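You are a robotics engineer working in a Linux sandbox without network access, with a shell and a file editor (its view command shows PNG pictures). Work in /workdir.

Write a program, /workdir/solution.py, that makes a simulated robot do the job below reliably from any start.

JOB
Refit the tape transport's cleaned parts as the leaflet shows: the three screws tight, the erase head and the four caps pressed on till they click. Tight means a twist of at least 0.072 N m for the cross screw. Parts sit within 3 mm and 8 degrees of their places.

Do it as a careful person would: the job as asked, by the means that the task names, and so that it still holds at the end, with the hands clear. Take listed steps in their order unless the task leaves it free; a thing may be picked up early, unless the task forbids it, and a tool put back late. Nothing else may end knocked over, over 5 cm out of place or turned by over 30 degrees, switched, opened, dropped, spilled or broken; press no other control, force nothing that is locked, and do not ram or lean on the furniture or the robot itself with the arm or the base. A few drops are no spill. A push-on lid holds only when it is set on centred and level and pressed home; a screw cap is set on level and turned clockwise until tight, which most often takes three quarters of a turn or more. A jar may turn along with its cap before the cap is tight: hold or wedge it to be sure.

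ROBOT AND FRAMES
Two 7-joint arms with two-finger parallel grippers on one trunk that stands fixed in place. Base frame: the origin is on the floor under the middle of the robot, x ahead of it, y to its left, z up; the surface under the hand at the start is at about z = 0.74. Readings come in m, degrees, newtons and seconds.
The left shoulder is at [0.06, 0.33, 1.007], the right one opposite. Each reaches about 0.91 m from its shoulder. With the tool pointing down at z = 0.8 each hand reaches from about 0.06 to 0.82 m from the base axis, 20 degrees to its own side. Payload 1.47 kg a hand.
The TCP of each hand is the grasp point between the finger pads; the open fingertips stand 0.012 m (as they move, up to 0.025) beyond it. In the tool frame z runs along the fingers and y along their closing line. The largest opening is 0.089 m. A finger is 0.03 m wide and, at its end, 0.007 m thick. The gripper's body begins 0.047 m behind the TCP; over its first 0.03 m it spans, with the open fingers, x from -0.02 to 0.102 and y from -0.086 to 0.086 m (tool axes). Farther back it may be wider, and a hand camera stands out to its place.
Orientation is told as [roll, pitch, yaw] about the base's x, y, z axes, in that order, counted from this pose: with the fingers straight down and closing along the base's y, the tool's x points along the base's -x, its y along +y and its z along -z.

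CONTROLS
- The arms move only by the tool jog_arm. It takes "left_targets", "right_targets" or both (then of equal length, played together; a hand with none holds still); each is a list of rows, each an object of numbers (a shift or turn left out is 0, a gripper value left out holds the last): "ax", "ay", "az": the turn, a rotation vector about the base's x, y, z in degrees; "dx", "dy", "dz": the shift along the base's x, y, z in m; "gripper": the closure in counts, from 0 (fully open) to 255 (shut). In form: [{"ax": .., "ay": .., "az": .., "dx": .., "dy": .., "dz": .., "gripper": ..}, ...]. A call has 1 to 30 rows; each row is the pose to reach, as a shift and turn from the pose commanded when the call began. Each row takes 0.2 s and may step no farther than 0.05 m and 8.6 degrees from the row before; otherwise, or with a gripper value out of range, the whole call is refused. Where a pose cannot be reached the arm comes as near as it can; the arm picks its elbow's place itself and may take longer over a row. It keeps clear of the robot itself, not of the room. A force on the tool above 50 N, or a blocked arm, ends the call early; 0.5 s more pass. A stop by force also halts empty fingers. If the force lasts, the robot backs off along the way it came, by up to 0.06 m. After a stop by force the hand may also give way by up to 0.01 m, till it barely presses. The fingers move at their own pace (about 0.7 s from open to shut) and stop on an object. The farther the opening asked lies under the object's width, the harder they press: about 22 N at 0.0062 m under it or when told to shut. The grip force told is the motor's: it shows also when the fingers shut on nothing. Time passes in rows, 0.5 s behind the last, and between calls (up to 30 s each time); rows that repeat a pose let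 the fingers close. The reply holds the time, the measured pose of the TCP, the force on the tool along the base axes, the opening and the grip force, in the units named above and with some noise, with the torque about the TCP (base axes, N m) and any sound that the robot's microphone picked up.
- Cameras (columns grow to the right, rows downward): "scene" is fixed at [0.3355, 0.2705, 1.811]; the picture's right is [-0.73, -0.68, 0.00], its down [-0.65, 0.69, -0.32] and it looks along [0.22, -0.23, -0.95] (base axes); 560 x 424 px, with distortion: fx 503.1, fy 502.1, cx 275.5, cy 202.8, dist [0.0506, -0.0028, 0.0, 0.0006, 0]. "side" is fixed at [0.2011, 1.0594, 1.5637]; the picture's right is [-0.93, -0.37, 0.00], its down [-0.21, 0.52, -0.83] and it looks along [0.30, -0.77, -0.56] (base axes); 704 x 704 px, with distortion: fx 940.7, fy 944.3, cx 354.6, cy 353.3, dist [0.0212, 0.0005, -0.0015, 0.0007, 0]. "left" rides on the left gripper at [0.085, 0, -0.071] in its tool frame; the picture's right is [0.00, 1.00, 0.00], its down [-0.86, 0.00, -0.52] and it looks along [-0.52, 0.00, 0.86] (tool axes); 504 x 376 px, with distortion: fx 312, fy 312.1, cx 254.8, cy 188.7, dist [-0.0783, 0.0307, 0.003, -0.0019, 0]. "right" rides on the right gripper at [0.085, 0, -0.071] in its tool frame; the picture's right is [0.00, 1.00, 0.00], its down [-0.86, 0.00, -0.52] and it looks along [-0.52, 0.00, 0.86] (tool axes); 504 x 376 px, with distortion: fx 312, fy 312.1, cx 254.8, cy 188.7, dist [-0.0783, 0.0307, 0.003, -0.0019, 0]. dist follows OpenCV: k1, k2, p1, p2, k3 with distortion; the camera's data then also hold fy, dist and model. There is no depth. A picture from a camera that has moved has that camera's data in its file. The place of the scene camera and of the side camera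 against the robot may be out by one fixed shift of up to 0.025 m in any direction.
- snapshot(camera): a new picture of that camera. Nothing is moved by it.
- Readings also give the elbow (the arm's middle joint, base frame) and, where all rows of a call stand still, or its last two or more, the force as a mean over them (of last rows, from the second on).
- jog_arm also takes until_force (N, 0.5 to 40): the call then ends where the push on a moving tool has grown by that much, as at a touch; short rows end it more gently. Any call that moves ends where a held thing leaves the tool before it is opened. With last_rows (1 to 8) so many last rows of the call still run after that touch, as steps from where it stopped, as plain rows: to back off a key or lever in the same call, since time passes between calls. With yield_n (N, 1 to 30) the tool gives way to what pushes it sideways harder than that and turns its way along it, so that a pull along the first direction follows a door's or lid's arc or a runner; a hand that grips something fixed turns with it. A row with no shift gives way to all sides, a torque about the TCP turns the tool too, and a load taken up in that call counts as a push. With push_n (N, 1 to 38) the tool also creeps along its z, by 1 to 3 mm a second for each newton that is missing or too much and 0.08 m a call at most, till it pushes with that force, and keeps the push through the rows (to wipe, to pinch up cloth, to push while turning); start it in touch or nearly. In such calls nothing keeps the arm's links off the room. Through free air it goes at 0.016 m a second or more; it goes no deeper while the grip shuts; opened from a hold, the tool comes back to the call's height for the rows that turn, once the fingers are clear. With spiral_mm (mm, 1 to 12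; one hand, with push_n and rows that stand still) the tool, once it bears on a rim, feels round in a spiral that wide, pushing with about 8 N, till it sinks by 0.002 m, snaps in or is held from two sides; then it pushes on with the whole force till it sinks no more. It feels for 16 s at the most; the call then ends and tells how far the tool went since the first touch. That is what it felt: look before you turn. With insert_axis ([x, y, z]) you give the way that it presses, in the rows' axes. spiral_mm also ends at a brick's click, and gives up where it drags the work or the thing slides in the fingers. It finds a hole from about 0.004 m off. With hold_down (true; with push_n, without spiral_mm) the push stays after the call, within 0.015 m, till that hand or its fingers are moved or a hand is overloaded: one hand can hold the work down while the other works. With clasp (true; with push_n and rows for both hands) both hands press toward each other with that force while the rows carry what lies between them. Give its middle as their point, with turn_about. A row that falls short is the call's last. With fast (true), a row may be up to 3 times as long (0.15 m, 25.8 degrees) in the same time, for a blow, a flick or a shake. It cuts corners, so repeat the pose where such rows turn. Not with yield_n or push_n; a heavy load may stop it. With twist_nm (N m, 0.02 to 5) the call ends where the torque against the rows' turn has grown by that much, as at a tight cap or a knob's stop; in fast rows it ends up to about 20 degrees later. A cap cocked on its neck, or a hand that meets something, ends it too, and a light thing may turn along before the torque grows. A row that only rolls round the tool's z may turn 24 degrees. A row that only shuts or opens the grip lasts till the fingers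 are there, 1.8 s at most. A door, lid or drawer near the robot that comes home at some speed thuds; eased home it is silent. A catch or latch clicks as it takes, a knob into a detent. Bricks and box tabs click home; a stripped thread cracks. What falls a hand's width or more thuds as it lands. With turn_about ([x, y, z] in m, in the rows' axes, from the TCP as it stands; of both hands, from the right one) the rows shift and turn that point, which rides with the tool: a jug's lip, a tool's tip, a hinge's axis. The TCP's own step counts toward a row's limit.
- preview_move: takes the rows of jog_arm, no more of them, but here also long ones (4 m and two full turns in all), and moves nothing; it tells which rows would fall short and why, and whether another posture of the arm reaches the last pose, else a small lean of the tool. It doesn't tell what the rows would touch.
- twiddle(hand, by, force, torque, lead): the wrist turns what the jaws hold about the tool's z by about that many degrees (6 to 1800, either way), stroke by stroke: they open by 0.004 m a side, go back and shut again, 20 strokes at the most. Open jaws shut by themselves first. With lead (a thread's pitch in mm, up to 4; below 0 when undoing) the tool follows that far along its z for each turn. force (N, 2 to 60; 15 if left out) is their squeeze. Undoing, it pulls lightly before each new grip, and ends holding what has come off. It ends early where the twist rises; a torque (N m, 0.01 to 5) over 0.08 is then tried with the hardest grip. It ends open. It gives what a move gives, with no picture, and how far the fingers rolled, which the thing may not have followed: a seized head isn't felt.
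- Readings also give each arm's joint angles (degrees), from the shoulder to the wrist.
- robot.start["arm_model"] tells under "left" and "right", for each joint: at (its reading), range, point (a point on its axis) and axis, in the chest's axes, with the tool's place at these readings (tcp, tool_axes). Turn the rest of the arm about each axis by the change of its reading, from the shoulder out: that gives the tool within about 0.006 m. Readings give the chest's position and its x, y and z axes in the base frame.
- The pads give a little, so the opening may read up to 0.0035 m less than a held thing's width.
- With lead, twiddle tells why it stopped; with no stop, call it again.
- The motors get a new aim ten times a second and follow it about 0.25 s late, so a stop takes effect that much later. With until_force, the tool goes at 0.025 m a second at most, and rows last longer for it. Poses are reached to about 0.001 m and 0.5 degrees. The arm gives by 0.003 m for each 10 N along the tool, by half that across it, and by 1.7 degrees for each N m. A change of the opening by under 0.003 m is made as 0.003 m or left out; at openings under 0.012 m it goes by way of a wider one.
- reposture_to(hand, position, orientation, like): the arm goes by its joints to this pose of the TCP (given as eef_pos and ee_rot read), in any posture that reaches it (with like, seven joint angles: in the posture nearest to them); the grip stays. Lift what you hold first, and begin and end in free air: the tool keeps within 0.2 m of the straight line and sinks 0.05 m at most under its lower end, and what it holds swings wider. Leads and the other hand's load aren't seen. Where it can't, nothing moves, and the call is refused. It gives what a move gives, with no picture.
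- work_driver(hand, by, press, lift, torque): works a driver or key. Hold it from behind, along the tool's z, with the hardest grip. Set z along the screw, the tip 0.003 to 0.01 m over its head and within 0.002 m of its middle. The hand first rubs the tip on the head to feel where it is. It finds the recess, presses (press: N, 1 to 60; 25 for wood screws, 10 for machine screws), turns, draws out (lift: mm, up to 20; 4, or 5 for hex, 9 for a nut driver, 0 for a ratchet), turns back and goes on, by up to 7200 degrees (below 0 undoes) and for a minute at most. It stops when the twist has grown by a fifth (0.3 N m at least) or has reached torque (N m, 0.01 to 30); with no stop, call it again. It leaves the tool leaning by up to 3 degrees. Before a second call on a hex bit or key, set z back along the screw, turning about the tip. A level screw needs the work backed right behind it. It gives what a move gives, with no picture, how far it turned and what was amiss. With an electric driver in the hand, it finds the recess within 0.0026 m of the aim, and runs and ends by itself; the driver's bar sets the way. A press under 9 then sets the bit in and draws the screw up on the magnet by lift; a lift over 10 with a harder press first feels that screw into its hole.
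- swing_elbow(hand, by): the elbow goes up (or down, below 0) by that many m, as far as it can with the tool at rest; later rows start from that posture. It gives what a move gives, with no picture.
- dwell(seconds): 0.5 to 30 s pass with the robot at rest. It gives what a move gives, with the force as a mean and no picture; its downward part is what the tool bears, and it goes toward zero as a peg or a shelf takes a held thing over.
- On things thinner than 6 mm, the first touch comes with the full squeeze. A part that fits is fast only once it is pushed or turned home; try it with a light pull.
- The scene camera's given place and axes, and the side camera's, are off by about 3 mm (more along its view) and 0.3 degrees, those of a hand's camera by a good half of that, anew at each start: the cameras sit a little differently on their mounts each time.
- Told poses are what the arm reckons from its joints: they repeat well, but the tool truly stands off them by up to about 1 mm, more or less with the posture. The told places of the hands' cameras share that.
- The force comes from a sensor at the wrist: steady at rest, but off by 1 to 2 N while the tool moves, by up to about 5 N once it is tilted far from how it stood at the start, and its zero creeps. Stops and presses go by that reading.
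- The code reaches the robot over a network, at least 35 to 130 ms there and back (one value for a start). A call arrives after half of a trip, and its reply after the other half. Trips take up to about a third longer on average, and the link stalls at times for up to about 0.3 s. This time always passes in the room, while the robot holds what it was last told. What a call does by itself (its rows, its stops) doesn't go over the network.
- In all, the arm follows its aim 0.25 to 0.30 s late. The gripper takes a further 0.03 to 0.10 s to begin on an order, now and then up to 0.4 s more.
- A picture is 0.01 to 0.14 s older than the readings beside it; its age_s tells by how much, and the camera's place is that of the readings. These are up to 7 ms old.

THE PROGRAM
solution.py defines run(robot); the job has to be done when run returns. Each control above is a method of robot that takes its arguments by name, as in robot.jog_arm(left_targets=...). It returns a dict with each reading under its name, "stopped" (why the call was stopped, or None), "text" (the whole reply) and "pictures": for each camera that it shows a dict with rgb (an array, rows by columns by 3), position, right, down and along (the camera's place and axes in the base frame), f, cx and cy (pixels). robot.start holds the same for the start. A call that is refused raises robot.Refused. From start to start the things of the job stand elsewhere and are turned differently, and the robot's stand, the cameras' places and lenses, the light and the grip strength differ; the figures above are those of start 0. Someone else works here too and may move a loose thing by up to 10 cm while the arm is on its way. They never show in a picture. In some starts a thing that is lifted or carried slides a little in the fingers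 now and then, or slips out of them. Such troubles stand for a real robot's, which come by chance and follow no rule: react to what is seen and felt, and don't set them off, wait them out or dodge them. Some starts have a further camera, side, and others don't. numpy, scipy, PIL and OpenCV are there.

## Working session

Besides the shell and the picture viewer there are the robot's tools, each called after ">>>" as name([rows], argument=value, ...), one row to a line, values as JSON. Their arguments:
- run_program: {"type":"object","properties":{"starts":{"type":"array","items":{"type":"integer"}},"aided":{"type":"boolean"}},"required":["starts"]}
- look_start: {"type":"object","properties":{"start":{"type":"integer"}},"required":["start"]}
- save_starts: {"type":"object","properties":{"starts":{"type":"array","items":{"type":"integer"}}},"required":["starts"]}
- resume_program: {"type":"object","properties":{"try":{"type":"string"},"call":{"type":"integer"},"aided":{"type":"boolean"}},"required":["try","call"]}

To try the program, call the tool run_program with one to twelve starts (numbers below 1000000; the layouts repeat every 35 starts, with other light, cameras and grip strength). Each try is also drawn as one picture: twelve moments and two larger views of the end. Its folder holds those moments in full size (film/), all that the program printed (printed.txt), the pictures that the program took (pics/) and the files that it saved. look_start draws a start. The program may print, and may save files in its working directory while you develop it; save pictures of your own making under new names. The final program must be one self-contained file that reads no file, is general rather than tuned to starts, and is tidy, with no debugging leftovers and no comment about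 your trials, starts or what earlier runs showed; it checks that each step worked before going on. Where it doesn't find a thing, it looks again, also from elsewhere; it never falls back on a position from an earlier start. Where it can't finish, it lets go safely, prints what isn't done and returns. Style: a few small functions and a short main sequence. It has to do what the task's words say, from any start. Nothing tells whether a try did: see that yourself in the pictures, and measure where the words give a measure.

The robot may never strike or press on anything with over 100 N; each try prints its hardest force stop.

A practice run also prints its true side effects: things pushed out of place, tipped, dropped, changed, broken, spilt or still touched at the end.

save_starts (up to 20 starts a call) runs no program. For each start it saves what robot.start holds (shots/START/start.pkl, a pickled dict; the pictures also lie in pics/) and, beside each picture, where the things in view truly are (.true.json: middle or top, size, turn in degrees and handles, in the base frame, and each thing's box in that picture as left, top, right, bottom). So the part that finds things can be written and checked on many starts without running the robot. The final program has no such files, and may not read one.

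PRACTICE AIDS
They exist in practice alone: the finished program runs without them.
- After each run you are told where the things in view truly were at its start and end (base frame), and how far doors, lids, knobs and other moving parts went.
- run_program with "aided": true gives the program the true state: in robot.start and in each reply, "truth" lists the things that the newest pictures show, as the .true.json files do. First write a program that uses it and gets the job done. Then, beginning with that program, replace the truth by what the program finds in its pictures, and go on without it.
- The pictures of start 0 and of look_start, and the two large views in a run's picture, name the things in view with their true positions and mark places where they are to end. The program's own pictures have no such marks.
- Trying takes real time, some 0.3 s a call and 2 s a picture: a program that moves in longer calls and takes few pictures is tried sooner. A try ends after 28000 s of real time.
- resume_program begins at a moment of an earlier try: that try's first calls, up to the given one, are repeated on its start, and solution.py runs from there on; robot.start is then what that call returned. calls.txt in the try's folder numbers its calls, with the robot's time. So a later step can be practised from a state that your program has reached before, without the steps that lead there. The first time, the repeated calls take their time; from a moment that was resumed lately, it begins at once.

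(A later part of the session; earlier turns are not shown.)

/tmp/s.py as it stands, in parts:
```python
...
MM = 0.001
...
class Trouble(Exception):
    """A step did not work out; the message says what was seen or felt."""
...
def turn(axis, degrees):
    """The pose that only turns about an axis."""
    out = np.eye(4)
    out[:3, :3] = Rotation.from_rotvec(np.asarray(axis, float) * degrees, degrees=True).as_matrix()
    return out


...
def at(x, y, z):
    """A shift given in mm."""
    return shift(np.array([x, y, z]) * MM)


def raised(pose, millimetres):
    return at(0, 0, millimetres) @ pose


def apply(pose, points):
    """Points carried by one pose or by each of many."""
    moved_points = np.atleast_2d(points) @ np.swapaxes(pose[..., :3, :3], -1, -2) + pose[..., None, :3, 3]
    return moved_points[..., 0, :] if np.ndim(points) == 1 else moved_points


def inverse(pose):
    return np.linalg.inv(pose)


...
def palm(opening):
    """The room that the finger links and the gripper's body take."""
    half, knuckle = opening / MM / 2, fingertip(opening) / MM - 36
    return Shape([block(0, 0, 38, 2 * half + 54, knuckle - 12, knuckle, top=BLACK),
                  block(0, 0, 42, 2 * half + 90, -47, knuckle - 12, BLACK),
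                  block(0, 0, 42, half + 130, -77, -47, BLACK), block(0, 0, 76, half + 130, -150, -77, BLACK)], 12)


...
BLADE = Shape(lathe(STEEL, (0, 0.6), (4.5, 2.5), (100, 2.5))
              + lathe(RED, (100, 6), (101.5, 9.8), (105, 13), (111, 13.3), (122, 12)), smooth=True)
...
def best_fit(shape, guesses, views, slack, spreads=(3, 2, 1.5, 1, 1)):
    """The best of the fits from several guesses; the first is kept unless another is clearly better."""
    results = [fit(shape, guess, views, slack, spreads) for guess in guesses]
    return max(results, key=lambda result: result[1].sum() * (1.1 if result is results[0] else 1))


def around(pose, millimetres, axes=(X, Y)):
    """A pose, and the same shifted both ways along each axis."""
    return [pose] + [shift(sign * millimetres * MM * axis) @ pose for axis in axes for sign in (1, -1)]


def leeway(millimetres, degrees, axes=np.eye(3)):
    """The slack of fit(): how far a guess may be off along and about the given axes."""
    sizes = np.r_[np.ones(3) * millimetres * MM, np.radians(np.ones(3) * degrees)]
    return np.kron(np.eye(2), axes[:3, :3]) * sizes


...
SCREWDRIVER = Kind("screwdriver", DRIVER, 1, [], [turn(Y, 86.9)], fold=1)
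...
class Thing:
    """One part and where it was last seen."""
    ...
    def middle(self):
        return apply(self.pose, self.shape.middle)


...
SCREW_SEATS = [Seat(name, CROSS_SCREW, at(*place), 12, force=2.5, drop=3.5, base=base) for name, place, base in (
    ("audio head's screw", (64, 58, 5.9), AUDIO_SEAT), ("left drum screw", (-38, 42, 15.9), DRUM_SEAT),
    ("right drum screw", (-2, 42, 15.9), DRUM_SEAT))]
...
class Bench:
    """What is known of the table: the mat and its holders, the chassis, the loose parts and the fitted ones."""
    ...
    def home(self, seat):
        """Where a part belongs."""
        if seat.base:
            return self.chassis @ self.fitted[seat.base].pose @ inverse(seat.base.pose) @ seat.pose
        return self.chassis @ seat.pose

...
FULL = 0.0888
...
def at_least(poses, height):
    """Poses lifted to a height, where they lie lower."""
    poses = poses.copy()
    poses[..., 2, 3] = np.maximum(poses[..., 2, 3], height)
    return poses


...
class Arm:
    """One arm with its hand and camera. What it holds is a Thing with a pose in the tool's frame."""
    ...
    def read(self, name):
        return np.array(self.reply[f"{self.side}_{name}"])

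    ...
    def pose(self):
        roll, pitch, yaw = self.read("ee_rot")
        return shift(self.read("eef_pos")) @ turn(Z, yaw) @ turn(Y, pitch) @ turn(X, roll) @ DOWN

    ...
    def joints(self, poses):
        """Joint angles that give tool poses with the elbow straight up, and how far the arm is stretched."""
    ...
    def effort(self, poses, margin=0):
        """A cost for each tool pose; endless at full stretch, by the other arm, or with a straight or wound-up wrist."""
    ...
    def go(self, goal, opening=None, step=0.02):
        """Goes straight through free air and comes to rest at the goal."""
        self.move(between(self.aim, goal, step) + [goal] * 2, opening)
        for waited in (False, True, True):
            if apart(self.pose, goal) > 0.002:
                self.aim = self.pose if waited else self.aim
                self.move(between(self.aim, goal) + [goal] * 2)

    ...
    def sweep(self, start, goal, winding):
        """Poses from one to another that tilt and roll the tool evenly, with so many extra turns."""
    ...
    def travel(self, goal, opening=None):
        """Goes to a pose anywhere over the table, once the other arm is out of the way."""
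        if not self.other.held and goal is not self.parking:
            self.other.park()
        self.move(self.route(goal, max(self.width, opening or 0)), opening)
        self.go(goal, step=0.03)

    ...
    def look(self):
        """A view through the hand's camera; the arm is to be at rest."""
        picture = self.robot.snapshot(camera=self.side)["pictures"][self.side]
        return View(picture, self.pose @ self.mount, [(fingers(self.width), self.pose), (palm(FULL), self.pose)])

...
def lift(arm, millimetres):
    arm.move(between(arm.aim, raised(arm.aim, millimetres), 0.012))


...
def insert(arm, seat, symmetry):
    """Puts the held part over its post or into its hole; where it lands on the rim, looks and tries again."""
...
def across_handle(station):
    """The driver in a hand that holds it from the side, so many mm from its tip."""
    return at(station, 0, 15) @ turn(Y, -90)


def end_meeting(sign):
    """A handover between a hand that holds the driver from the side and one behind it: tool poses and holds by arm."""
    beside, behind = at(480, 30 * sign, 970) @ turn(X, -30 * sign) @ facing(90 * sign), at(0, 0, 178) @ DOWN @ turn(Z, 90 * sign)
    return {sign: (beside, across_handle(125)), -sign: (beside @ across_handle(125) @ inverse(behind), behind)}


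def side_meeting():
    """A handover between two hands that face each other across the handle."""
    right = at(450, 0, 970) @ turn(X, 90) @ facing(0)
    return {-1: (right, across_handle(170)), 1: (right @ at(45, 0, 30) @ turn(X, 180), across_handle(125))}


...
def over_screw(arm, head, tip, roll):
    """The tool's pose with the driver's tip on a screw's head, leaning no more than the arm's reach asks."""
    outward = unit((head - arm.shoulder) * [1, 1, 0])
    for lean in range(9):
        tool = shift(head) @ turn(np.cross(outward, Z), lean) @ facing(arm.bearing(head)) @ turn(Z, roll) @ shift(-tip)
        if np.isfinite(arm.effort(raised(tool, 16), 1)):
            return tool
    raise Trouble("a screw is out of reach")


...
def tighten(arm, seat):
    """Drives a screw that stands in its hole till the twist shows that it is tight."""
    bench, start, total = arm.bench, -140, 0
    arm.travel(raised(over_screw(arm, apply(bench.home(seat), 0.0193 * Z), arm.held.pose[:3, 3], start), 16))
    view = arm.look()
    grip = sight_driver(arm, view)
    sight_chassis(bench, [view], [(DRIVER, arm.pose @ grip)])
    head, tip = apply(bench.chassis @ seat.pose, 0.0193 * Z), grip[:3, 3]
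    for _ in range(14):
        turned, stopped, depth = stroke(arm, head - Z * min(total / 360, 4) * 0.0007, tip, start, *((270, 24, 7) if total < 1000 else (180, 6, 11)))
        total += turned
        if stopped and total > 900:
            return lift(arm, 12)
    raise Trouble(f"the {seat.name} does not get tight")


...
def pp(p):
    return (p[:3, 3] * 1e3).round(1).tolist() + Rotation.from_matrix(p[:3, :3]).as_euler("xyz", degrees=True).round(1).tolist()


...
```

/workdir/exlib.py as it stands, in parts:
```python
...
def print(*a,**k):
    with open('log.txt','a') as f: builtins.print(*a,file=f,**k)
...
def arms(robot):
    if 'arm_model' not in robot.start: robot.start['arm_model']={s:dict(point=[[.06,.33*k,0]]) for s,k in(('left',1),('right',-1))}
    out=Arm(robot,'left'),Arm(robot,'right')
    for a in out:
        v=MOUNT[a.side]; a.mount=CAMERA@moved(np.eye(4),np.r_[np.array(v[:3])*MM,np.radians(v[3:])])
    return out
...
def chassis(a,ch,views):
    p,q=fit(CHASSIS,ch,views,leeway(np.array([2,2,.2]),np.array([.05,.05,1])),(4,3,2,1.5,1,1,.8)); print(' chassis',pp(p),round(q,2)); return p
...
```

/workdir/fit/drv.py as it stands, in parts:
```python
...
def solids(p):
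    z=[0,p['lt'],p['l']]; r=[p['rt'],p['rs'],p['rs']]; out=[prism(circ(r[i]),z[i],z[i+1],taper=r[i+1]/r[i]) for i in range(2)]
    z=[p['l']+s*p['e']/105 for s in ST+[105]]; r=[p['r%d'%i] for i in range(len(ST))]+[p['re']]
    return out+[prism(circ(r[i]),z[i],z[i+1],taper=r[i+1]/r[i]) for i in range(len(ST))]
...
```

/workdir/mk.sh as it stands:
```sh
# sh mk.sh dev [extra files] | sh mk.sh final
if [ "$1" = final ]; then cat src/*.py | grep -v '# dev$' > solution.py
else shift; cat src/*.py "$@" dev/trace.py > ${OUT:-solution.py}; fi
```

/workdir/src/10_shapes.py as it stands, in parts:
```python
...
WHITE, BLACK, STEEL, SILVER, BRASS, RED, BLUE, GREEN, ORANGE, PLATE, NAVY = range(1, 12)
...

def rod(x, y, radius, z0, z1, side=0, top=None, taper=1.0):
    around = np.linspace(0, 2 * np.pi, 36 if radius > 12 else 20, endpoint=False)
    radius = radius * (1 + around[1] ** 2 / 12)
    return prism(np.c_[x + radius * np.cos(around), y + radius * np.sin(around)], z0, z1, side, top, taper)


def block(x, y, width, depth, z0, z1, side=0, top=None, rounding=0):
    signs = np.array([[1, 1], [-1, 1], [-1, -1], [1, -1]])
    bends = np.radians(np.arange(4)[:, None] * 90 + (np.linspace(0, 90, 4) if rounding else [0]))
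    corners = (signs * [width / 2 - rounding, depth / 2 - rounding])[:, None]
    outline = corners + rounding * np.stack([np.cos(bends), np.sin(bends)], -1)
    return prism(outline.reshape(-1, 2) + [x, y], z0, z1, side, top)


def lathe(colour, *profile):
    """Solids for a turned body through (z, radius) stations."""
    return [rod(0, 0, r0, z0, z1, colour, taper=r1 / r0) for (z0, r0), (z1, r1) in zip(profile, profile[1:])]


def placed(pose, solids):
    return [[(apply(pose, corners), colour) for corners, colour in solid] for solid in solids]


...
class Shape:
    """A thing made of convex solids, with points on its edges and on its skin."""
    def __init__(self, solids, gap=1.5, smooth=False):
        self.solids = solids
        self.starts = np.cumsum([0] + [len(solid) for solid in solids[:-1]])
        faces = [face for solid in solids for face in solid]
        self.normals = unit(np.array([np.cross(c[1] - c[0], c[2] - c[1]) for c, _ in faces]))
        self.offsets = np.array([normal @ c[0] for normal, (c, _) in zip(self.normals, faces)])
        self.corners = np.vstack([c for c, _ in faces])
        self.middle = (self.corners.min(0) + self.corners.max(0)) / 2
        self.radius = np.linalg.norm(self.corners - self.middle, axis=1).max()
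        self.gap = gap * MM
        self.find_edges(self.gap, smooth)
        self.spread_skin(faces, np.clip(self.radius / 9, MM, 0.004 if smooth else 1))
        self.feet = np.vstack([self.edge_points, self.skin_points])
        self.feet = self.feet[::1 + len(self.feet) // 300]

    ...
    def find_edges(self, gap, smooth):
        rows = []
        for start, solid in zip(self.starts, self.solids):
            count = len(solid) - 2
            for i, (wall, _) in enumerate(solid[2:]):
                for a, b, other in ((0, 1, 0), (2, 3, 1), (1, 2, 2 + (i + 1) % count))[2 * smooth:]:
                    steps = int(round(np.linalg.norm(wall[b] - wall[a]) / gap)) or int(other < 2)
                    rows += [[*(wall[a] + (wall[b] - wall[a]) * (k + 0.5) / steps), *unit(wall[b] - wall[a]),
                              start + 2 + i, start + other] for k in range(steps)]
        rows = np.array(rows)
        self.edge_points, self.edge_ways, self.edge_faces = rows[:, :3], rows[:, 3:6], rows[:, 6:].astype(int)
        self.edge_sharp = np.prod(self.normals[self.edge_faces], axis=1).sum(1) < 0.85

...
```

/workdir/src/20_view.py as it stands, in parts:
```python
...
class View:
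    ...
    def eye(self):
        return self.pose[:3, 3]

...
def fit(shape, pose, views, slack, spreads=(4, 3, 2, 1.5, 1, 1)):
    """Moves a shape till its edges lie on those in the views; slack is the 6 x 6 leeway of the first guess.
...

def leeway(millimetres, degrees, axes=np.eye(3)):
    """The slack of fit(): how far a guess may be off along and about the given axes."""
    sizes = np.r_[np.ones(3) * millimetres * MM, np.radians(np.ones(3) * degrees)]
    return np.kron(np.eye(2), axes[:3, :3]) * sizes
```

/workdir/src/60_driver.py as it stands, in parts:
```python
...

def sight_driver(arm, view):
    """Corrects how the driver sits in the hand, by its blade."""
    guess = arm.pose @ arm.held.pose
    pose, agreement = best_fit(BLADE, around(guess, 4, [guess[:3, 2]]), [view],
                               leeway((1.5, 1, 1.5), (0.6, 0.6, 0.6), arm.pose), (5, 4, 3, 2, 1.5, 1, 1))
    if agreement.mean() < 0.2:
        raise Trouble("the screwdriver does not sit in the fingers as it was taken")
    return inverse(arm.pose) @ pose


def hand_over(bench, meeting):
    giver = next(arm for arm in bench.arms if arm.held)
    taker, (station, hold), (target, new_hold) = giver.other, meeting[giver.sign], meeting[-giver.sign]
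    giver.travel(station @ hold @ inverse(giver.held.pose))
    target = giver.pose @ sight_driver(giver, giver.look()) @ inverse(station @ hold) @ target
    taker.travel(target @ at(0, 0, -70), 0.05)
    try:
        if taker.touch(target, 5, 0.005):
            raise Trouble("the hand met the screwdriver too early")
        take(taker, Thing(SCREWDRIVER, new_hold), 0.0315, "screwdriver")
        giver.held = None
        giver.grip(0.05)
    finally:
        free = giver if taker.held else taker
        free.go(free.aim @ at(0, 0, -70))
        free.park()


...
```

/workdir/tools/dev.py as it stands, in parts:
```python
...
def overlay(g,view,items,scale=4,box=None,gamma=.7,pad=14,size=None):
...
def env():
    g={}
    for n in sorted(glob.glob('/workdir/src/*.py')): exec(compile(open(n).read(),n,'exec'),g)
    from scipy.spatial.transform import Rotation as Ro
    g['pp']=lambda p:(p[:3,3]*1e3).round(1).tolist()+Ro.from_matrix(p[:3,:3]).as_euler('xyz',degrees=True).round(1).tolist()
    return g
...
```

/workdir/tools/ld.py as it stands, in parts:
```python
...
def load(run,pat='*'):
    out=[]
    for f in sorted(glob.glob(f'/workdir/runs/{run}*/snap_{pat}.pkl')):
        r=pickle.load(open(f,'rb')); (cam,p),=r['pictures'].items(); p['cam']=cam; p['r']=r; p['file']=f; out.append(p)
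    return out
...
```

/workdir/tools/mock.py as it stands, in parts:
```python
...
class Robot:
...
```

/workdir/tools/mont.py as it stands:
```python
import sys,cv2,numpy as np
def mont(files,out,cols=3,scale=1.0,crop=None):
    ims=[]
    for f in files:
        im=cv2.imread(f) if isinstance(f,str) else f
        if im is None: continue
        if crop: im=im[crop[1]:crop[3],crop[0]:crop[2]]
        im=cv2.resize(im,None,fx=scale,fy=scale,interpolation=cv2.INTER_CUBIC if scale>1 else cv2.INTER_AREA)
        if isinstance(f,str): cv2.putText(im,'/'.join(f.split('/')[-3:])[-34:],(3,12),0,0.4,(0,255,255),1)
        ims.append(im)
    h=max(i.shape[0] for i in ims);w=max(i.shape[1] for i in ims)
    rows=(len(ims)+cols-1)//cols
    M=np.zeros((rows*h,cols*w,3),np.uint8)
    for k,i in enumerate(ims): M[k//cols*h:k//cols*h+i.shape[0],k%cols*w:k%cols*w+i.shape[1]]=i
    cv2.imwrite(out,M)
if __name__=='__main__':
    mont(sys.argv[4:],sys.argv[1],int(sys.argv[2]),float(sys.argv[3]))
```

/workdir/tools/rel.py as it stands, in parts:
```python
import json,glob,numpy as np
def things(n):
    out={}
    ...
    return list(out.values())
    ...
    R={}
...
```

```bash
cd /workdir && cat > tools/harness.py <<'E'
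"""Bench and arms of a mock layout with true poses, for trying planners."""
import sys; sys.path.insert(0,'/workdir/tools')
from mock import *
def world(n,seed=0):
    r=Robot(n,seed); arms=(Arm(r,'left'),Arm(r,'right')); b=Bench(r.mat,arms); b.chassis=r.chassis; b.loose=[Thing(o.kind,o.pose) for o in r.objs]
    for a,o in zip(arms,arms[::-1]): a.bench,a.other=b,o; a.aim=a.parking
    return r,b,*arms
E
cat > /tmp/t.py <<'E'
import sys; sys.path.insert(0,'/workdir/tools')
from harness import *
r,b,L,R=world(0)
for name,m in (('end-1',end_meeting(-1)),('end1',end_meeting(1)),('side',side_meeting())):
    for a in (L,R):
        p=m[a.sign][0]; print(name,a.side,pp(p),a.joints(p)[0].round(),a.joints(p)[1].round(3),a.effort(p),'pre',a.joints(p@at(0,0,-70))[0].round(),a.effort(p@at(0,0,-70)))
for a,m in ((L,end_meeting(-1)),(R,end_meeting(1))):
    a.aim=m[a.sign][0]; a.held=Thing(SCREWDRIVER,m[a.sign][1])
    for start in (-140,-120,140):
        goal=raised(over_screw(a,apply(b.chassis@SCREW_SEATS[0].pose,.0193*Z),a.held.pose[:3,3],start),16); print(pp(goal),a.joints(goal)[0].round(),a.effort(goal))
        for w in (0,1,-1):
            P=np.array([a.aim]+a.sweep(at_least(a.aim,1.02),at_least(goal,1.02),w)); print(w,abs(np.diff(a.joints(P)[0],axis=0)).max().round(),np.isfinite(a.effort(P)).astype(int))
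E
python /tmp/t.py; grep -n -B8 '!!' mock/0/log.txt | head -30 | cut -c1-200
```

```text
end-1 left [480.0, 23.4, 983.5, 120.0, 0.0, 0.0] [ 18.   1.  -0. 128.  75.  59. -31.] 0.395 0.8509460556218855 pre [  8.  -4.   0. 129.  68.  67. -28.] 0.6943528794874037
end-1 right [480.0, -30.0, 970.0, 180.0, 30.0, -90.0] [ 27.   0.   0. 122.  36.  49.  94.] 0.422 0.7167543516897169 pre [ 21.  -5.  -0. 119.  33.  59.  96.] 0.6532816077660067
end1 left [480.0, 30.0, 970.0, 180.0, 30.0, 90.0] [ 26.   0.  -0. 122.  36.  49.  94.] 0.422 0.7166223000079581 pre [ 21.  -5.   0. 119.  33.  60.  96.] 0.6532198970731303
end1 right [480.0, -23.4, 983.5, -120.0, -0.0, 0.0] [ 18.   1.   0. 128.  75.  59. -31.] 0.395 0.851123032825754 pre [  8.  -4.  -0. 129.  68.  67. -28.] 0.6943789672591061
side left [495.0, 30.0, 970.0, 90.0, 0.0, 0.0] [  8.  17.  -0. 128.  96.  86. -56.] 0.397 1.3378040208213442 pre [ -2.  17.  -0. 129.  88.  91. -56.] 1.1403691109867298
side right [450.0, 0.0, 970.0, -90.0, 0.0, 0.0] [ 13.  12.   0. 136. 101.  83. -58.] 0.361 1.4768944181617791 pre [  2.  10.   0. 138.  92.  89. -58.] 1.2421550694496069
165-  379.4 #264   hand_over . .
166-  385.0 #267    sight_driver L .
167-  385.0 #267     fit BLADE v[48] moved [0.1, 0.1, 0.0, -0.1, -0.0, -0.0] agree 0.53 n108
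168-  385.0 #267     -> [125.1, 0.1, 15.0, 166.7, -89.9, -166.7] 
169-  392.3 #270    . R jog_ 15 {'until_force': 5} [479.9, -23.6, 983.5] F[0.0, 0.0, 0.0] T[0.0, 0.0, 0.0] w50.1/0 
170-  393.3 #271    . R jog_ 2 {} [479.9, -23.6, 983.5] F[0.0, 0.0, 0.0] T[0.0, 0.0, 0.0] w32.2/0 
171-  394.3 #272    . L jog_ 2 {} [480.0, 30.0, 970.0] F[0.0, 0.0, 0.0] T[0.0, 0.0, 0.0] w50.1/0 
172-  401.1 #275   tighten R audio head's screw
173:  401.1 #275    !! Trouble the right arm has no free way 
--
216-  536.5 #369   hand_over . .
217-  542.1 #372    sight_driver L .
218-  542.1 #372     fit BLADE v[67] moved [-0.0, 0.1, -0.0, -0.1, 0.0, 0.0] agree 0.53 n108
219-  542.1 #372     -> [125.1, -0.0, 15.0, 172.4, -89.9, -172.4] 
220-  549.6 #375    . R jog_ 16 {'until_force': 5} [480.2, -23.2, 983.5] F[0.0, 0.0, 0.0] T[0.0, 0.0, 0.0] w50.1/0 
221-  550.6 #376    . R jog_ 2 {} [480.2, -23.2, 983.5] F[0.0, 0.0, 0.0] T[0.0, 0.0, 0.0] w32.2/0 
222-  551.6 #377    . L jog_ 2 {} [480.0, 30.0, 970.0] F[0.0, 0.0, 0.0] T[0.0, 0.0, 0.0] w50.1/0 
223-  558.4 #380   tighten R audio head's screw
224:  558.4 #380    !! Trouble the right arm has no free way 
--
267-  690.6 #474   hand_over . .
268-  696.2 #477    sight_driver L .
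269-  696.2 #477     fit BLADE v[86] moved [-0.2, 0.1, -0.1, -0.1, 0.1, 0.1] agree 0.53 n108
270-  696.2 #477     -> [125.1, -0.2, 15.0, 176.0, -89.9, -176.1] 
271-  703.7 #480    . R jog_ 16 {'until_force': 5} [480.1, -23.3, 983.5] F[0.0, 0.0, 0.0] T[0.0, 0.0, 0.0] w50.1/0 
272-  704.7 #481    . R jog_ 2 {} [480.1, -23.3, 983.5] F[0.0, 0.0, 0.0] T[0.0, 0.0, 0.0] w32.2/0 
273-  705.7 #482    . L jog_ 2 {} [480.0, 30.0, 970.0] F[0.0, 0.0, 0.0] T[0.0, 0.0, 0.0] w50.1/0 
274-  712.5 #485   tighten R audio head's screw
275:  712.5 #485    !! Trouble the right arm has no free way 
--Traceback (most recent call last):
  File "/tmp/t.py", line 10, in <module>
    goal=raised(over_screw(a,apply(b.chassis@SCREW_SEATS[0].pose,.0193*Z),a.held.pose[:3,3],start),16); print(pp(goal),a.joints(goal)[0].round(),a.effort(goal))
                ~~~~~~~~~~^^^^^^^^^^^^^^^^^^^^^^^^^^^^^^^^^^^^^^^^^^^^^^^^^^^^^^^^^^^^^^^^^^^^^^^^
  File "/workdir/src/60_driver.py", line 77, in over_screw
    raise Trouble("a screw is out of reach")
Trouble: a screw is out of reach
```

```bash
cd /workdir && sed -i 's/for a,m in ((L,end_meeting(-1)),(R,end_meeting(1))):/for a,m in ((R,end_meeting(1)),):/' /tmp/t.py && python /tmp/t.py | tail -12
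```

```text
[691.2, -99.0, 998.7, 179.4, 0.8, 160.1] [  20.   46.    0.   45.    0.   88. -140.] 1.7115875992706227
0 11.0 [1 1 1 1 1 1 1 1 1 1 1 1 1 1 1 1 1 1 1 1 1 1 1 1 1 1 1 1 0]
1 354.0 [1 1 1 1 1 1 1 1 1 1 1 1 1 1 1 1 1 1 1 1 1 1 1 1 0 0 0 1 1 1 1 1 1 1 1 1 1 1 1 1 1 1 1 1 1 1 1 1 1 1 1 1 1 1 1 1 1 1 1 1 1 1 1 1 1 1 1 1 1 1 1 1 1 0]
-1 353.0 [1 1 1 1 1 1 1 1 1 1 1 1 1 1 1 1 1 1 1 1 1 1 1 1 1 1 0 0 0 1 1 1 1 0]
[691.2, -99.0, 998.7, 179.1, 0.5, 140.1] [  20.   46.    0.   45.    0.   88. -120.] 1.4804764881595114
0 12.0 [1 1 1 1 1 1 1 1 1 1 1 1 1 1 1 1 1 1 1 1 1 1 1 1 1 0]
1 354.0 [1 1 1 1 1 1 1 1 1 1 1 1 1 1 1 1 1 1 1 1 1 1 1 1 0 0 0 1 1 1 1 1 1 1 1 1 1 1 1 1 1 1 1 1 1 1 1 1 1 1 1 1 1 1 1 1 1 1 1 1 1 1 1 1 1 1 1 1 1 1 0]
-1 353.0 [1 1 1 1 1 1 1 1 1 1 1 1 1 1 1 1 1 1 1 1 1 1 1 1 1 0 0 0 1 1 1 1 1 1 1 0]
[691.2, -99.0, 998.7, -179.4, 0.8, -119.9] [ 20.  46.   0.  45.   0.  88. 140.] 1.7115875992706227
0 13.0 [1 1 1 1 1 1 1 1 1 1 1 1 1 1 1 1 1 1 1 1 1 1 1 0]
1 354.0 [1 1 1 1 1 1 1 1 1 1 1 1 1 1 1 1 1 1 1 1 1 1 1 1 1 1 1 1 1 1 0 0 0 1 1 1 1 1 0]
-1 352.0 [1 1 1 1 1 1 1 1 1 1 1 1 1 1 1 1 1 1 1 1 1 1 1 1 1 0 0 0 1 1 1 1 1 1 1 1 1 1 1 1 1 1 1 1 1 1 1 1 1 1 1 1 1 1 1 1 1 1 1 1 1 1 1 1 1 1 1 1 0]
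```

```bash
cd /workdir && python - <<'E'
import re
s=open('src/60_driver.py').read()
s=s.replace("""    for lean in range(9):
""","""    for lean in range(15):
""")
s=s.replace("""    arm.travel(raised(over_screw(arm, apply(bench.home(seat), 0.0193 * Z), arm.held.pose[:3, 3], start), 16))
    view = arm.look()
""","""    head, tip = apply(bench.home(seat), 0.0193 * Z), arm.held.pose[:3, 3]
    arm.travel(over_screw(arm, head + 0.032 * Z, tip, start))
    arm.go(raised(over_screw(arm, head, tip, start), 16))
    view = arm.look()
""")
s=s.replace("""            return lift(arm, 12)
""","""            return arm.go(over_screw(arm, head + 0.032 * Z, tip, start))
""")
open('src/60_driver.py','w').write(s)
E
OUT=/tmp/s.py sh mk.sh dev; export OMP_NUM_THREADS=1; (timeout 900 python tools/mock.py /tmp/s.py 20 > /tmp/m1.txt 2>&1 &) ; ls runs/018_start0/*.pkl runs/023_start0/*.pkl runs/024_start0/*.pkl| tr '\n' ' '; cat tools/ld.py | head -20; grep -h 'driver in' runs/018_start0/log.txt
```

```text
runs/018_start0/rel.pkl runs/018_start0/snap_000_drv.pkl runs/018_start0/snap_001_drv.pkl runs/018_start0/snap_002_pre.pkl runs/018_start0/snap_003_at.pkl runs/018_start0/snap_004_drv.pkl runs/018_start0/snap_005_drv.pkl runs/023_start0/snap_000_in.pkl runs/023_start0/snap_001_turned.pkl runs/023_start0/snap_002_in.pkl runs/023_start0/snap_003_turned.pkl runs/023_start0/snap_004_in.pkl runs/023_start0/snap_005_turned.pkl runs/023_start0/snap_006_in.pkl runs/023_start0/snap_007_turned.pkl runs/023_start0/snap_008_in.pkl runs/023_start0/snap_009_turned.pkl runs/023_start0/snap_010_in.pkl runs/023_start0/snap_011_turned.pkl runs/023_start0/snap_012_in.pkl runs/023_start0/snap_013_turned.pkl runs/023_start0/snap_014_in.pkl runs/023_start0/snap_015_turned.pkl runs/023_start0/snap_016_in.pkl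 runs/023_start0/snap_017_turned.pkl runs/023_start0/snap_018_in.pkl runs/023_start0/snap_019_turned.pkl runs/023_start0/snap_020_in.pkl runs/023_start0/snap_021_turned.pkl runs/023_start0/snap_022_in.pkl runs/023_start0/snap_023_turned.pkl runs/023_start0/snap_024_in.pkl runs/023_start0/snap_025_turned.pkl runs/024_start0/snap_000_tight.pkl import pickle,glob,numpy as np,cv2
def load(run,pat='*'):
    out=[]
    for f in sorted(glob.glob(f'/workdir/runs/{run}*/snap_{pat}.pkl')):
        r=pickle.load(open(f,'rb')); (cam,p),=r['pictures'].items(); p['cam']=cam; p['r']=r; p['file']=f; out.append(p)
    return out
def bgr(p,gamma=1): return (255*(p['rgb'][...,::-1]/255.)**gamma).astype(np.uint8)
from scipy.spatial.transform import Rotation as Rot
def K(p): return np.array([[p['f'],0,p['cx']],[0,p['fy'],p['cy']],[0,0,1]])
def proj(p,X):
    R=np.array([p['right'],p['down'],p['along']]); c=(np.asarray(X,float)-p['position'])@R.T
    x,y=c[...,0]/c[...,2],c[...,1]/c[...,2]; k1,k2,p1,p2,_=p['dist']; r=x*x+y*y; g=1+k1*r+k2*r*r
    return np.stack([p['f']*(x*g+2*p1*x*y+p2*(r+2*x*x))+p['cx'],p['fy']*(y*g+p1*(r+2*y*y)+2*p2*x*y)+p['cy']],-1)
def ortho(p,o,u,v,w,h,res,gamma=.7):
    a,b=np.meshgrid(np.arange(-w/2,w/2,res),np.arange(h/2,-h/2,-res))
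    uv=proj(p,np.array(o)+a[...,None]*np.array(u)+b[...,None]*np.array(v)).astype(np.float32)
    return cv2.remap(bgr(p,gamma),uv[...,0],uv[...,1],cv2.INTER_CUBIC)
def grid(im,w,h,res,step=.01):
    im=im.copy();o=im.copy()
    for k in range(-30,31):
 driver in right tip [128.4  -0.2  26.6] rear [-75.2  -0.3  13.2] 0.54
 driver in right tip [128.2  -0.5  27. ] rear [-75.3  -0.1  13.3] 0.48
 driver in left tip [  4.4  -0.  178.6] rear [ -3.4  -0.6 -25.3] 0.5
 driver in left tip [  6.6  -0.5 178.6] rear [ -4.9  -0.5 -25. ] 0.46
```

```bash
cd /workdir && cat > fit/blade.py <<'E'
import sys; sys.path.insert(0,'/workdir/tools')
from dev import *
g=env(); globals().update({k:v for k,v in g.items() if k[0]!='_' and k not in('np','cv2','pickle','side')})
I=[]
class A: pass
for run,pat,hold in (('018','000*',across_handle(125)),('018','001*',across_handle(125)),('018','004*',end_meeting(-1)[1][1]),('018','005*',end_meeting(-1)[1][1]),('023','000*',end_meeting(-1)[1][1]),('023','011*',end_meeting(-1)[1][1])):
    p=load(run,pat)[0]; r=p['r']; v=view(g,p,(palm(FULL),r['tool'])); a=A(); a.pose=r['tool']; a.held=Thing(SCREWDRIVER,hold)
    guess=a.pose@hold
    pose,ag=best_fit(BLADE, around(guess, 4, [guess[:3, 2]]), [v],leeway((1.5, 1, 1.5), (0.6, 0.6, 0.6), a.pose), (5, 4, 3, 2, 1.5, 1, 1))
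    rel=inverse(a.pose)@pose; print(run,pat,(rel[:3,3]*1e3).round(1),(apply(rel,Z*.204)*1e3).round(1),ag.mean().round(2),len(ag),r['width'])
    I.append(overlay(g,v,[(BLADE,pose)],size=420))
mont(I,'/workdir/v/a.png',3)
E
python fit/blade.py
```

```text
018 000* [124.8   0.2  12.3] [-79.2  -0.4  11.7] 0.51 108 0.032
018 001* [125.1   0.1  12.8] [-78.9  -0.5  12. ] 0.46 108 0.032
018 004* [  0.6  -0.5 178.2] [  0.3  -0.3 -25.8] 0.43 124 0.0292
018 005* [  0.2  -0.8 178.3] [ -0.1  -0.  -25.7] 0.4 124 0.0292
023 000* [  0.3  -0.9 178.3] [  0.3   0.4 -25.6] 0.47 124 0.0292
023 011* [  1.2   0.2 182. ] [  0.9   0.9 -22. ] 0.49 122 0.0297
```

View /workdir/v/a.png

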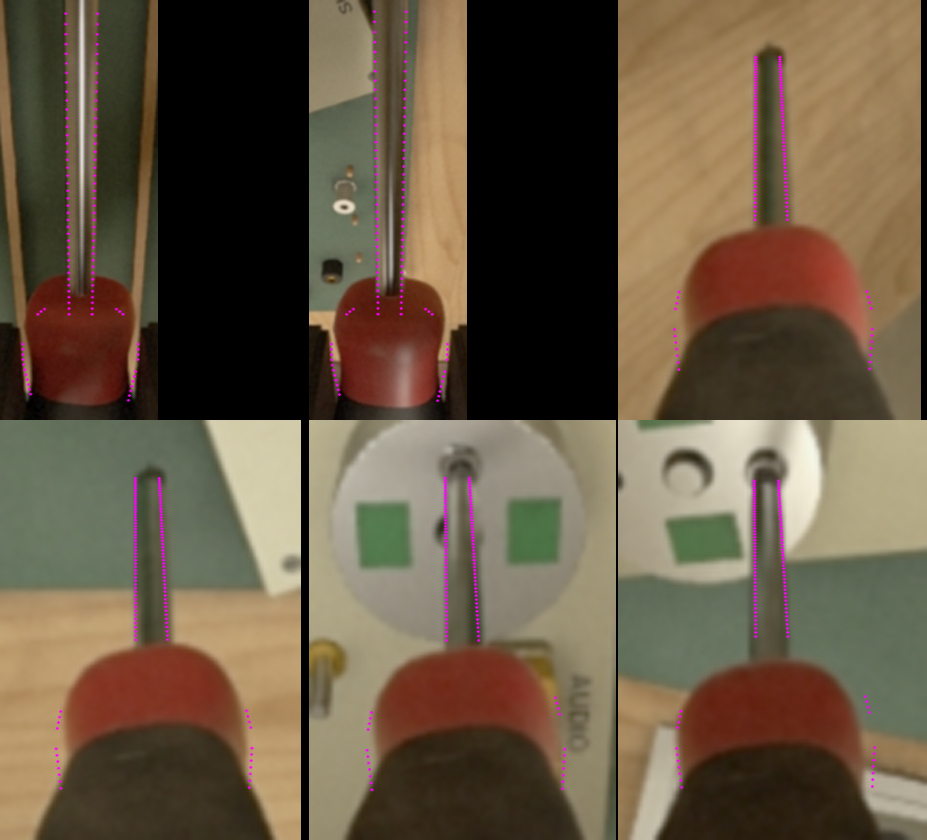

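```bash
cd /workdir && python - <<'E'
s=open('src/10_shapes.py').read()
s=s.replace('''def rod(x, y, radius, z0, z1, side=0, top=None, taper=1.0):
    around = np.linspace(0, 2 * np.pi, 36 if radius > 12 else 20, endpoint=False)
''','''def rod(x, y, radius, z0, z1, side=0, top=None, taper=1.0, corners=None):
    around = np.linspace(0, 2 * np.pi, corners or (36 if radius > 12 else 20), endpoint=False)
''')
s=s.replace('''def lathe(colour, *profile):
    """Solids for a turned body through (z, radius) stations."""
    return [rod(0, 0, r0, z0, z1, colour, taper=r1 / r0) for (z0, r0), (z1, r1) in zip(profile, profile[1:])]
''','''def lathe(profile, oval):
    """Solids for a turned body through (z, radius, colour from there on) stations."""
    return placed(np.diag([oval, 1, 1, 1]), [rod(0, 0, r0, z0, z1, colour, taper=r1 / r0, corners=24)
                                             for (z0, r0, colour), (z1, r1, _) in zip(profile, profile[1:])])
''')
s=s.replace('''        self.find_edges(self.gap, smooth)
''','''        self.find_edges(self.gap, smooth)
        if smooth:
            self.edge_sharp = np.diff(np.array([colour for _, colour in faces])[self.edge_faces])[:, 0] != 0
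''')
s=s.replace('''                for a, b, other in ((0, 1, 0), (2, 3, 1), (1, 2, 2 + (i + 1) % count))[2 * smooth:]:
''','''                above = count + 4 + i if smooth and solid is not self.solids[-1] else 1
                for a, b, other in ((0, 1, 0), (2, 3, above), (1, 2, 2 + (i + 1) % count))[smooth:]:
''')
open('src/10_shapes.py','w').write(s)
s=open('src/15_models.py').read()
a=s.index('BLADE ='); b=s.index('MAT =')
s=s[:a]+'''DRIVER = Shape(lathe([(0, 0.6, STEEL), (4.5, 2.6, STEEL), (100, 2.6, RED), (100.1, 6, RED), (101.5, 9.8, RED), (105, 13, RED),
                      (111, 13.3, RED), (122, 12, BLACK), (135, 14.1, BLACK), (148, 16, BLACK), (182, 16.3, RED),
                      (194, 16.4, RED), (199, 14.2, RED), (202.5, 8.5, RED), (204, 2, RED)], 0.91), smooth=True)
'''+s[b:]
open('src/15_models.py','w').write(s)
E
sed -i 's/BLADE/DRIVER/g' fit/blade.py src/60_driver.py; sed -i 's/leeway((1.5, 1, 1.5), (0.6, 0.6, 0.6), a.pose)/leeway((1.5, .5, 2), (0.6, 1.5, 0.6), a.pose)/; s/size=420/size=560/' fit/blade.py; python fit/blade.py; cut -c1-250 /tmp/m1.txt | grep -v 'seated\|laid screw '
```

```text
018 000* [127.    0.3  12.6] [-77.   -0.3  17.2] 0.43 204 0.032
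018 001* [126.8   0.1  14.7] [-77.2  -0.3  15.9] 0.4 202 0.032
018 004* [  4.7  -0.5 174.5] [  0.2  -0.1 -29.4] 0.36 289 0.0292
018 005* [ -0.2  -0.8 181.3] [  1.8  -0.3 -22.7] 0.41 268 0.0292
023 000* [ -2.3  -0.4 181.5] [  2.8  -0.6 -22.5] 0.43 267 0.0292
023 011* [  2.   -0.1 178.7] [  2.1  -0.6 -25.3] 0.37 274 0.0297
== layout 20
```

View /workdir/v/a.png

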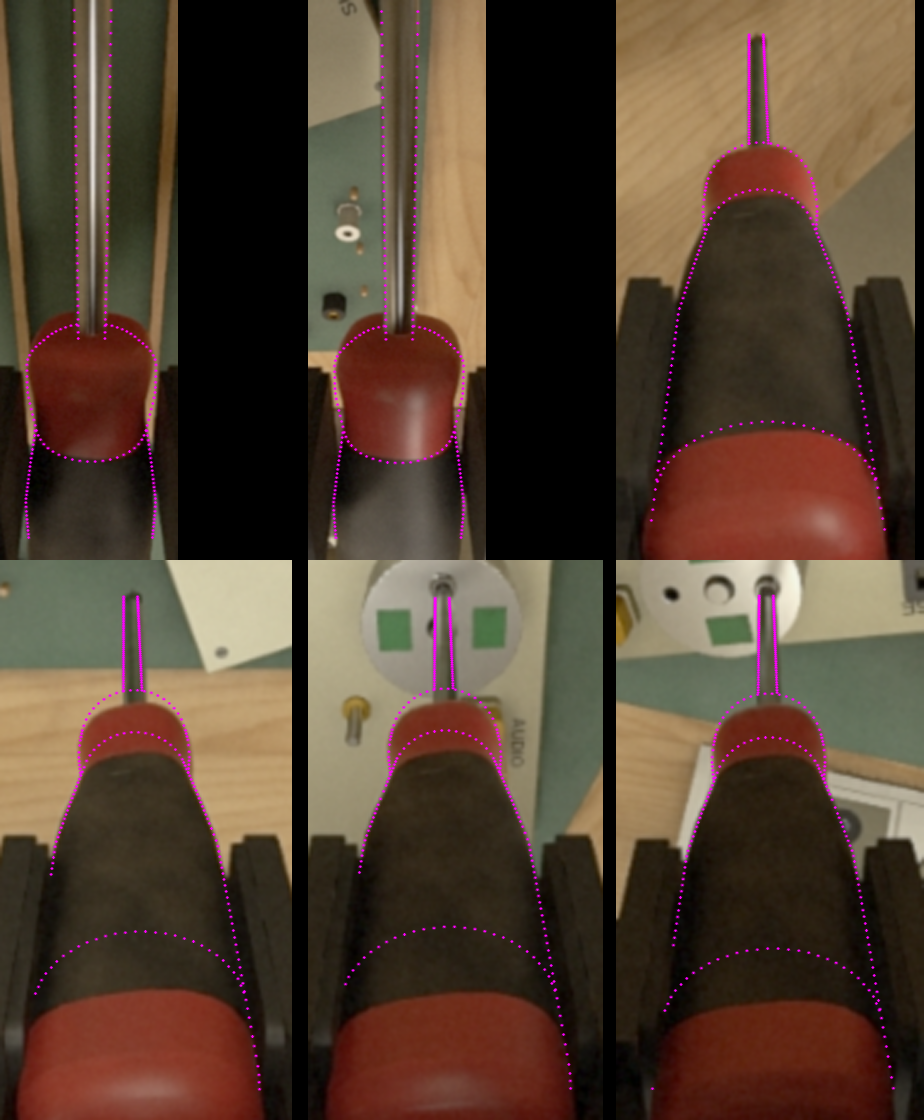

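```bash
cd /workdir && python - <<'E'
s=open('src/10_shapes.py').read()
s=s.replace('''def rod(x, y, radius, z0, z1, side=0, top=None, taper=1.0, corners=None):
    around = np.linspace(0, 2 * np.pi, corners or (36 if radius > 12 else 20), endpoint=False)
''','''def rod(x, y, radius, z0, z1, side=0, top=None, taper=1.0):
    around = np.linspace(0, 2 * np.pi, 36 if radius > 12 else 20, endpoint=False)
''')
s=s.replace('''def lathe(profile, oval):
    """Solids for a turned body through (z, radius, colour from there on) stations."""
    return placed(np.diag([oval, 1, 1, 1]), [rod(0, 0, r0, z0, z1, colour, taper=r1 / r0, corners=24)
                                             for (z0, r0, colour), (z1, r1, _) in zip(profile, profile[1:])])
''','''def lathe(colour, *profile):
    """Solids for a turned body through (z, radius) stations."""
    return [rod(0, 0, r0, z0, z1, colour, taper=r1 / r0) for (z0, r0), (z1, r1) in zip(profile, profile[1:])]
''')
s=s.replace('''        if smooth:
            self.edge_sharp = np.diff(np.array([colour for _, colour in faces])[self.edge_faces])[:, 0] != 0
''','')
s=s.replace('''                above = count + 4 + i if smooth and solid is not self.solids[-1] else 1
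                for a, b, other in ((0, 1, 0), (2, 3, above), (1, 2, 2 + (i + 1) % count))[smooth:]:
''','''                for a, b, other in ((0, 1, 0), (2, 3, 1), (1, 2, 2 + (i + 1) % count))[2 * smooth:]:
''')
open('src/10_shapes.py','w').write(s)
s=open('src/15_models.py').read()
a=s.index('DRIVER ='); b=s.index('MAT =')
s=s[:a]+'''BLADE = Shape([rod(0, 0, 2.5, 3.5, 100, STEEL)], 2)
HANDLE = Shape(lathe(RED, (100, 6), (101.5, 9.8), (105, 13), (111, 13.3), (122, 12))
               + lathe(BLACK, (122, 12), (135, 14.1), (148, 16), (182, 16.3))
               + lathe(RED, (182, 16.3), (194, 16.4), (199, 14.2), (202.5, 8.5), (204, 2)), smooth=True)
DRIVER = Shape(lathe(STEEL, (0, 0.6), (4.5, 2.5), (100, 2.5)) + HANDLE.solids, smooth=True)
'''+s[b:]
open('src/15_models.py','w').write(s)
s=open('src/20_view.py').read()
a=s.index('def leeway')
s=s[:a]+'''def leeway(millimetres, degrees, axes=np.eye(3), lever=np.zeros(3)):
    """The slack of fit(): how far a guess may be off along and about given axes, which lie a lever from its middle."""
    sizes = np.r_[np.ones(3) * millimetres * MM, np.radians(np.ones(3) * degrees)]
    return np.block([[axes[:3, :3], np.cross(axes[:3, :3].T, lever).T], [np.zeros((3, 3)), axes[:3, :3]]]) * sizes
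'''
open('src/20_view.py','w').write(s)
s=open('src/60_driver.py').read()
a=s.index('def sight_driver'); b=s.index('def hand_over')
s=s[:a]+'''def sight_driver(arm, view, lengthwise=2.0):
    """How the driver sits in the hand, as its blade shows; its place along the blade is known to so many mm."""
    guess, view = arm.pose @ arm.held.pose, copy.copy(view)
    view.screens = view.screens + [(HANDLE, guess @ at(0, 0, 2))]
    lever = apply(guess, BLADE.middle) - arm.pose[:3, 3]
    slack = leeway((0.5, 0.5, lengthwise), 0, guess) + leeway(0, (0.5, 2, 0.5), arm.pose, lever)
    guesses = [arm.pose @ turn(Y, pitch) @ arm.held.pose for pitch in (0, -1.5, 1.5, -3, 3)]
    pose, agreement = best_fit(BLADE, guesses, [view], slack, (4, 3, 2, 1.5, 1, 1))
    if agreement.mean() < 0.2:
        raise Trouble("the screwdriver does not sit in the fingers as it was taken")
    return inverse(arm.pose) @ pose


'''+s[b:]
open('src/60_driver.py','w').write(s)
E
cat > fit/blade.py <<'E'
import sys; sys.path.insert(0,'/workdir/tools')
from dev import *
g=env(); globals().update({k:v for k,v in g.items() if k[0]!='_' and k not in('np','cv2','pickle','side')})
I=[]
class A: pass
B=at(0,0,2)@end_meeting(-1)[1][1]
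for run,pat,hold,l in (('018','000*',across_handle(125),2),('018','001*',across_handle(125),2),('018','004*',B,.2),('018','005*',B,.2),('023','000*',B,.2),('023','011*',B,.2)):
    p=load(run,pat)[0]; r=p['r']; v=view(g,p,(palm(FULL),r['tool'])); a=A(); a.pose=r['tool']; a.held=Thing(SCREWDRIVER,hold)
    rel=sight_driver(a,v,l); print(run,pat,(rel[:3,3]*1e3).round(1),(apply(rel,Z*.204)*1e3).round(1),r['width'])
    v.screens.append((HANDLE,a.pose@rel@at(0,0,2))); I.append(overlay(g,v,[(BLADE,a.pose@rel)],size=480))
mont(I,'/workdir/v/a.png',6)
E
python fit/blade.py;  cut -c1-250 /tmp/m1.txt | grep -v 'seated\|laid screw '
```

```text
018 000* [125.8   0.1   9.5] [-78.   -0.2  18.2] 0.032
018 001* [124.8  -0.   11.7] [-79.1  -0.2  16.9] 0.032
018 004* [ -0.6  -0.5 180. ] [  0.1  -0.1 -24. ] 0.0292
018 005* [ -1.1  -0.8 180. ] [  0.2  -0.  -24. ] 0.0292
023 000* [  0.8  -0.2 180. ] [ -0.1   0.  -24. ] 0.0292
023 011* [  6.3   0.1 179.8] [ -0.8   0.  -24.1] 0.0297
== layout 20
   MOCK t=265 touch load
   MOCK t=336 touch fingers
   MOCK t=451 tight audio head's screw
   MOCK t=517 tight left drum screw
   MOCK t=583 tight right drum screw
   MOCK t=616 touch load
   MOCK t=617 laid screwdriver drop -0.4
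   MOCK t=649 touch rim
Stopped: no hand can get at the table. Not done: erase head, left guide, middle guide, right guide, supply washer, take-up washer, supply reel, take-up reel, pinch roller, idler wheel, supply cap, idler cap, take-up cap, pinch cap.
```

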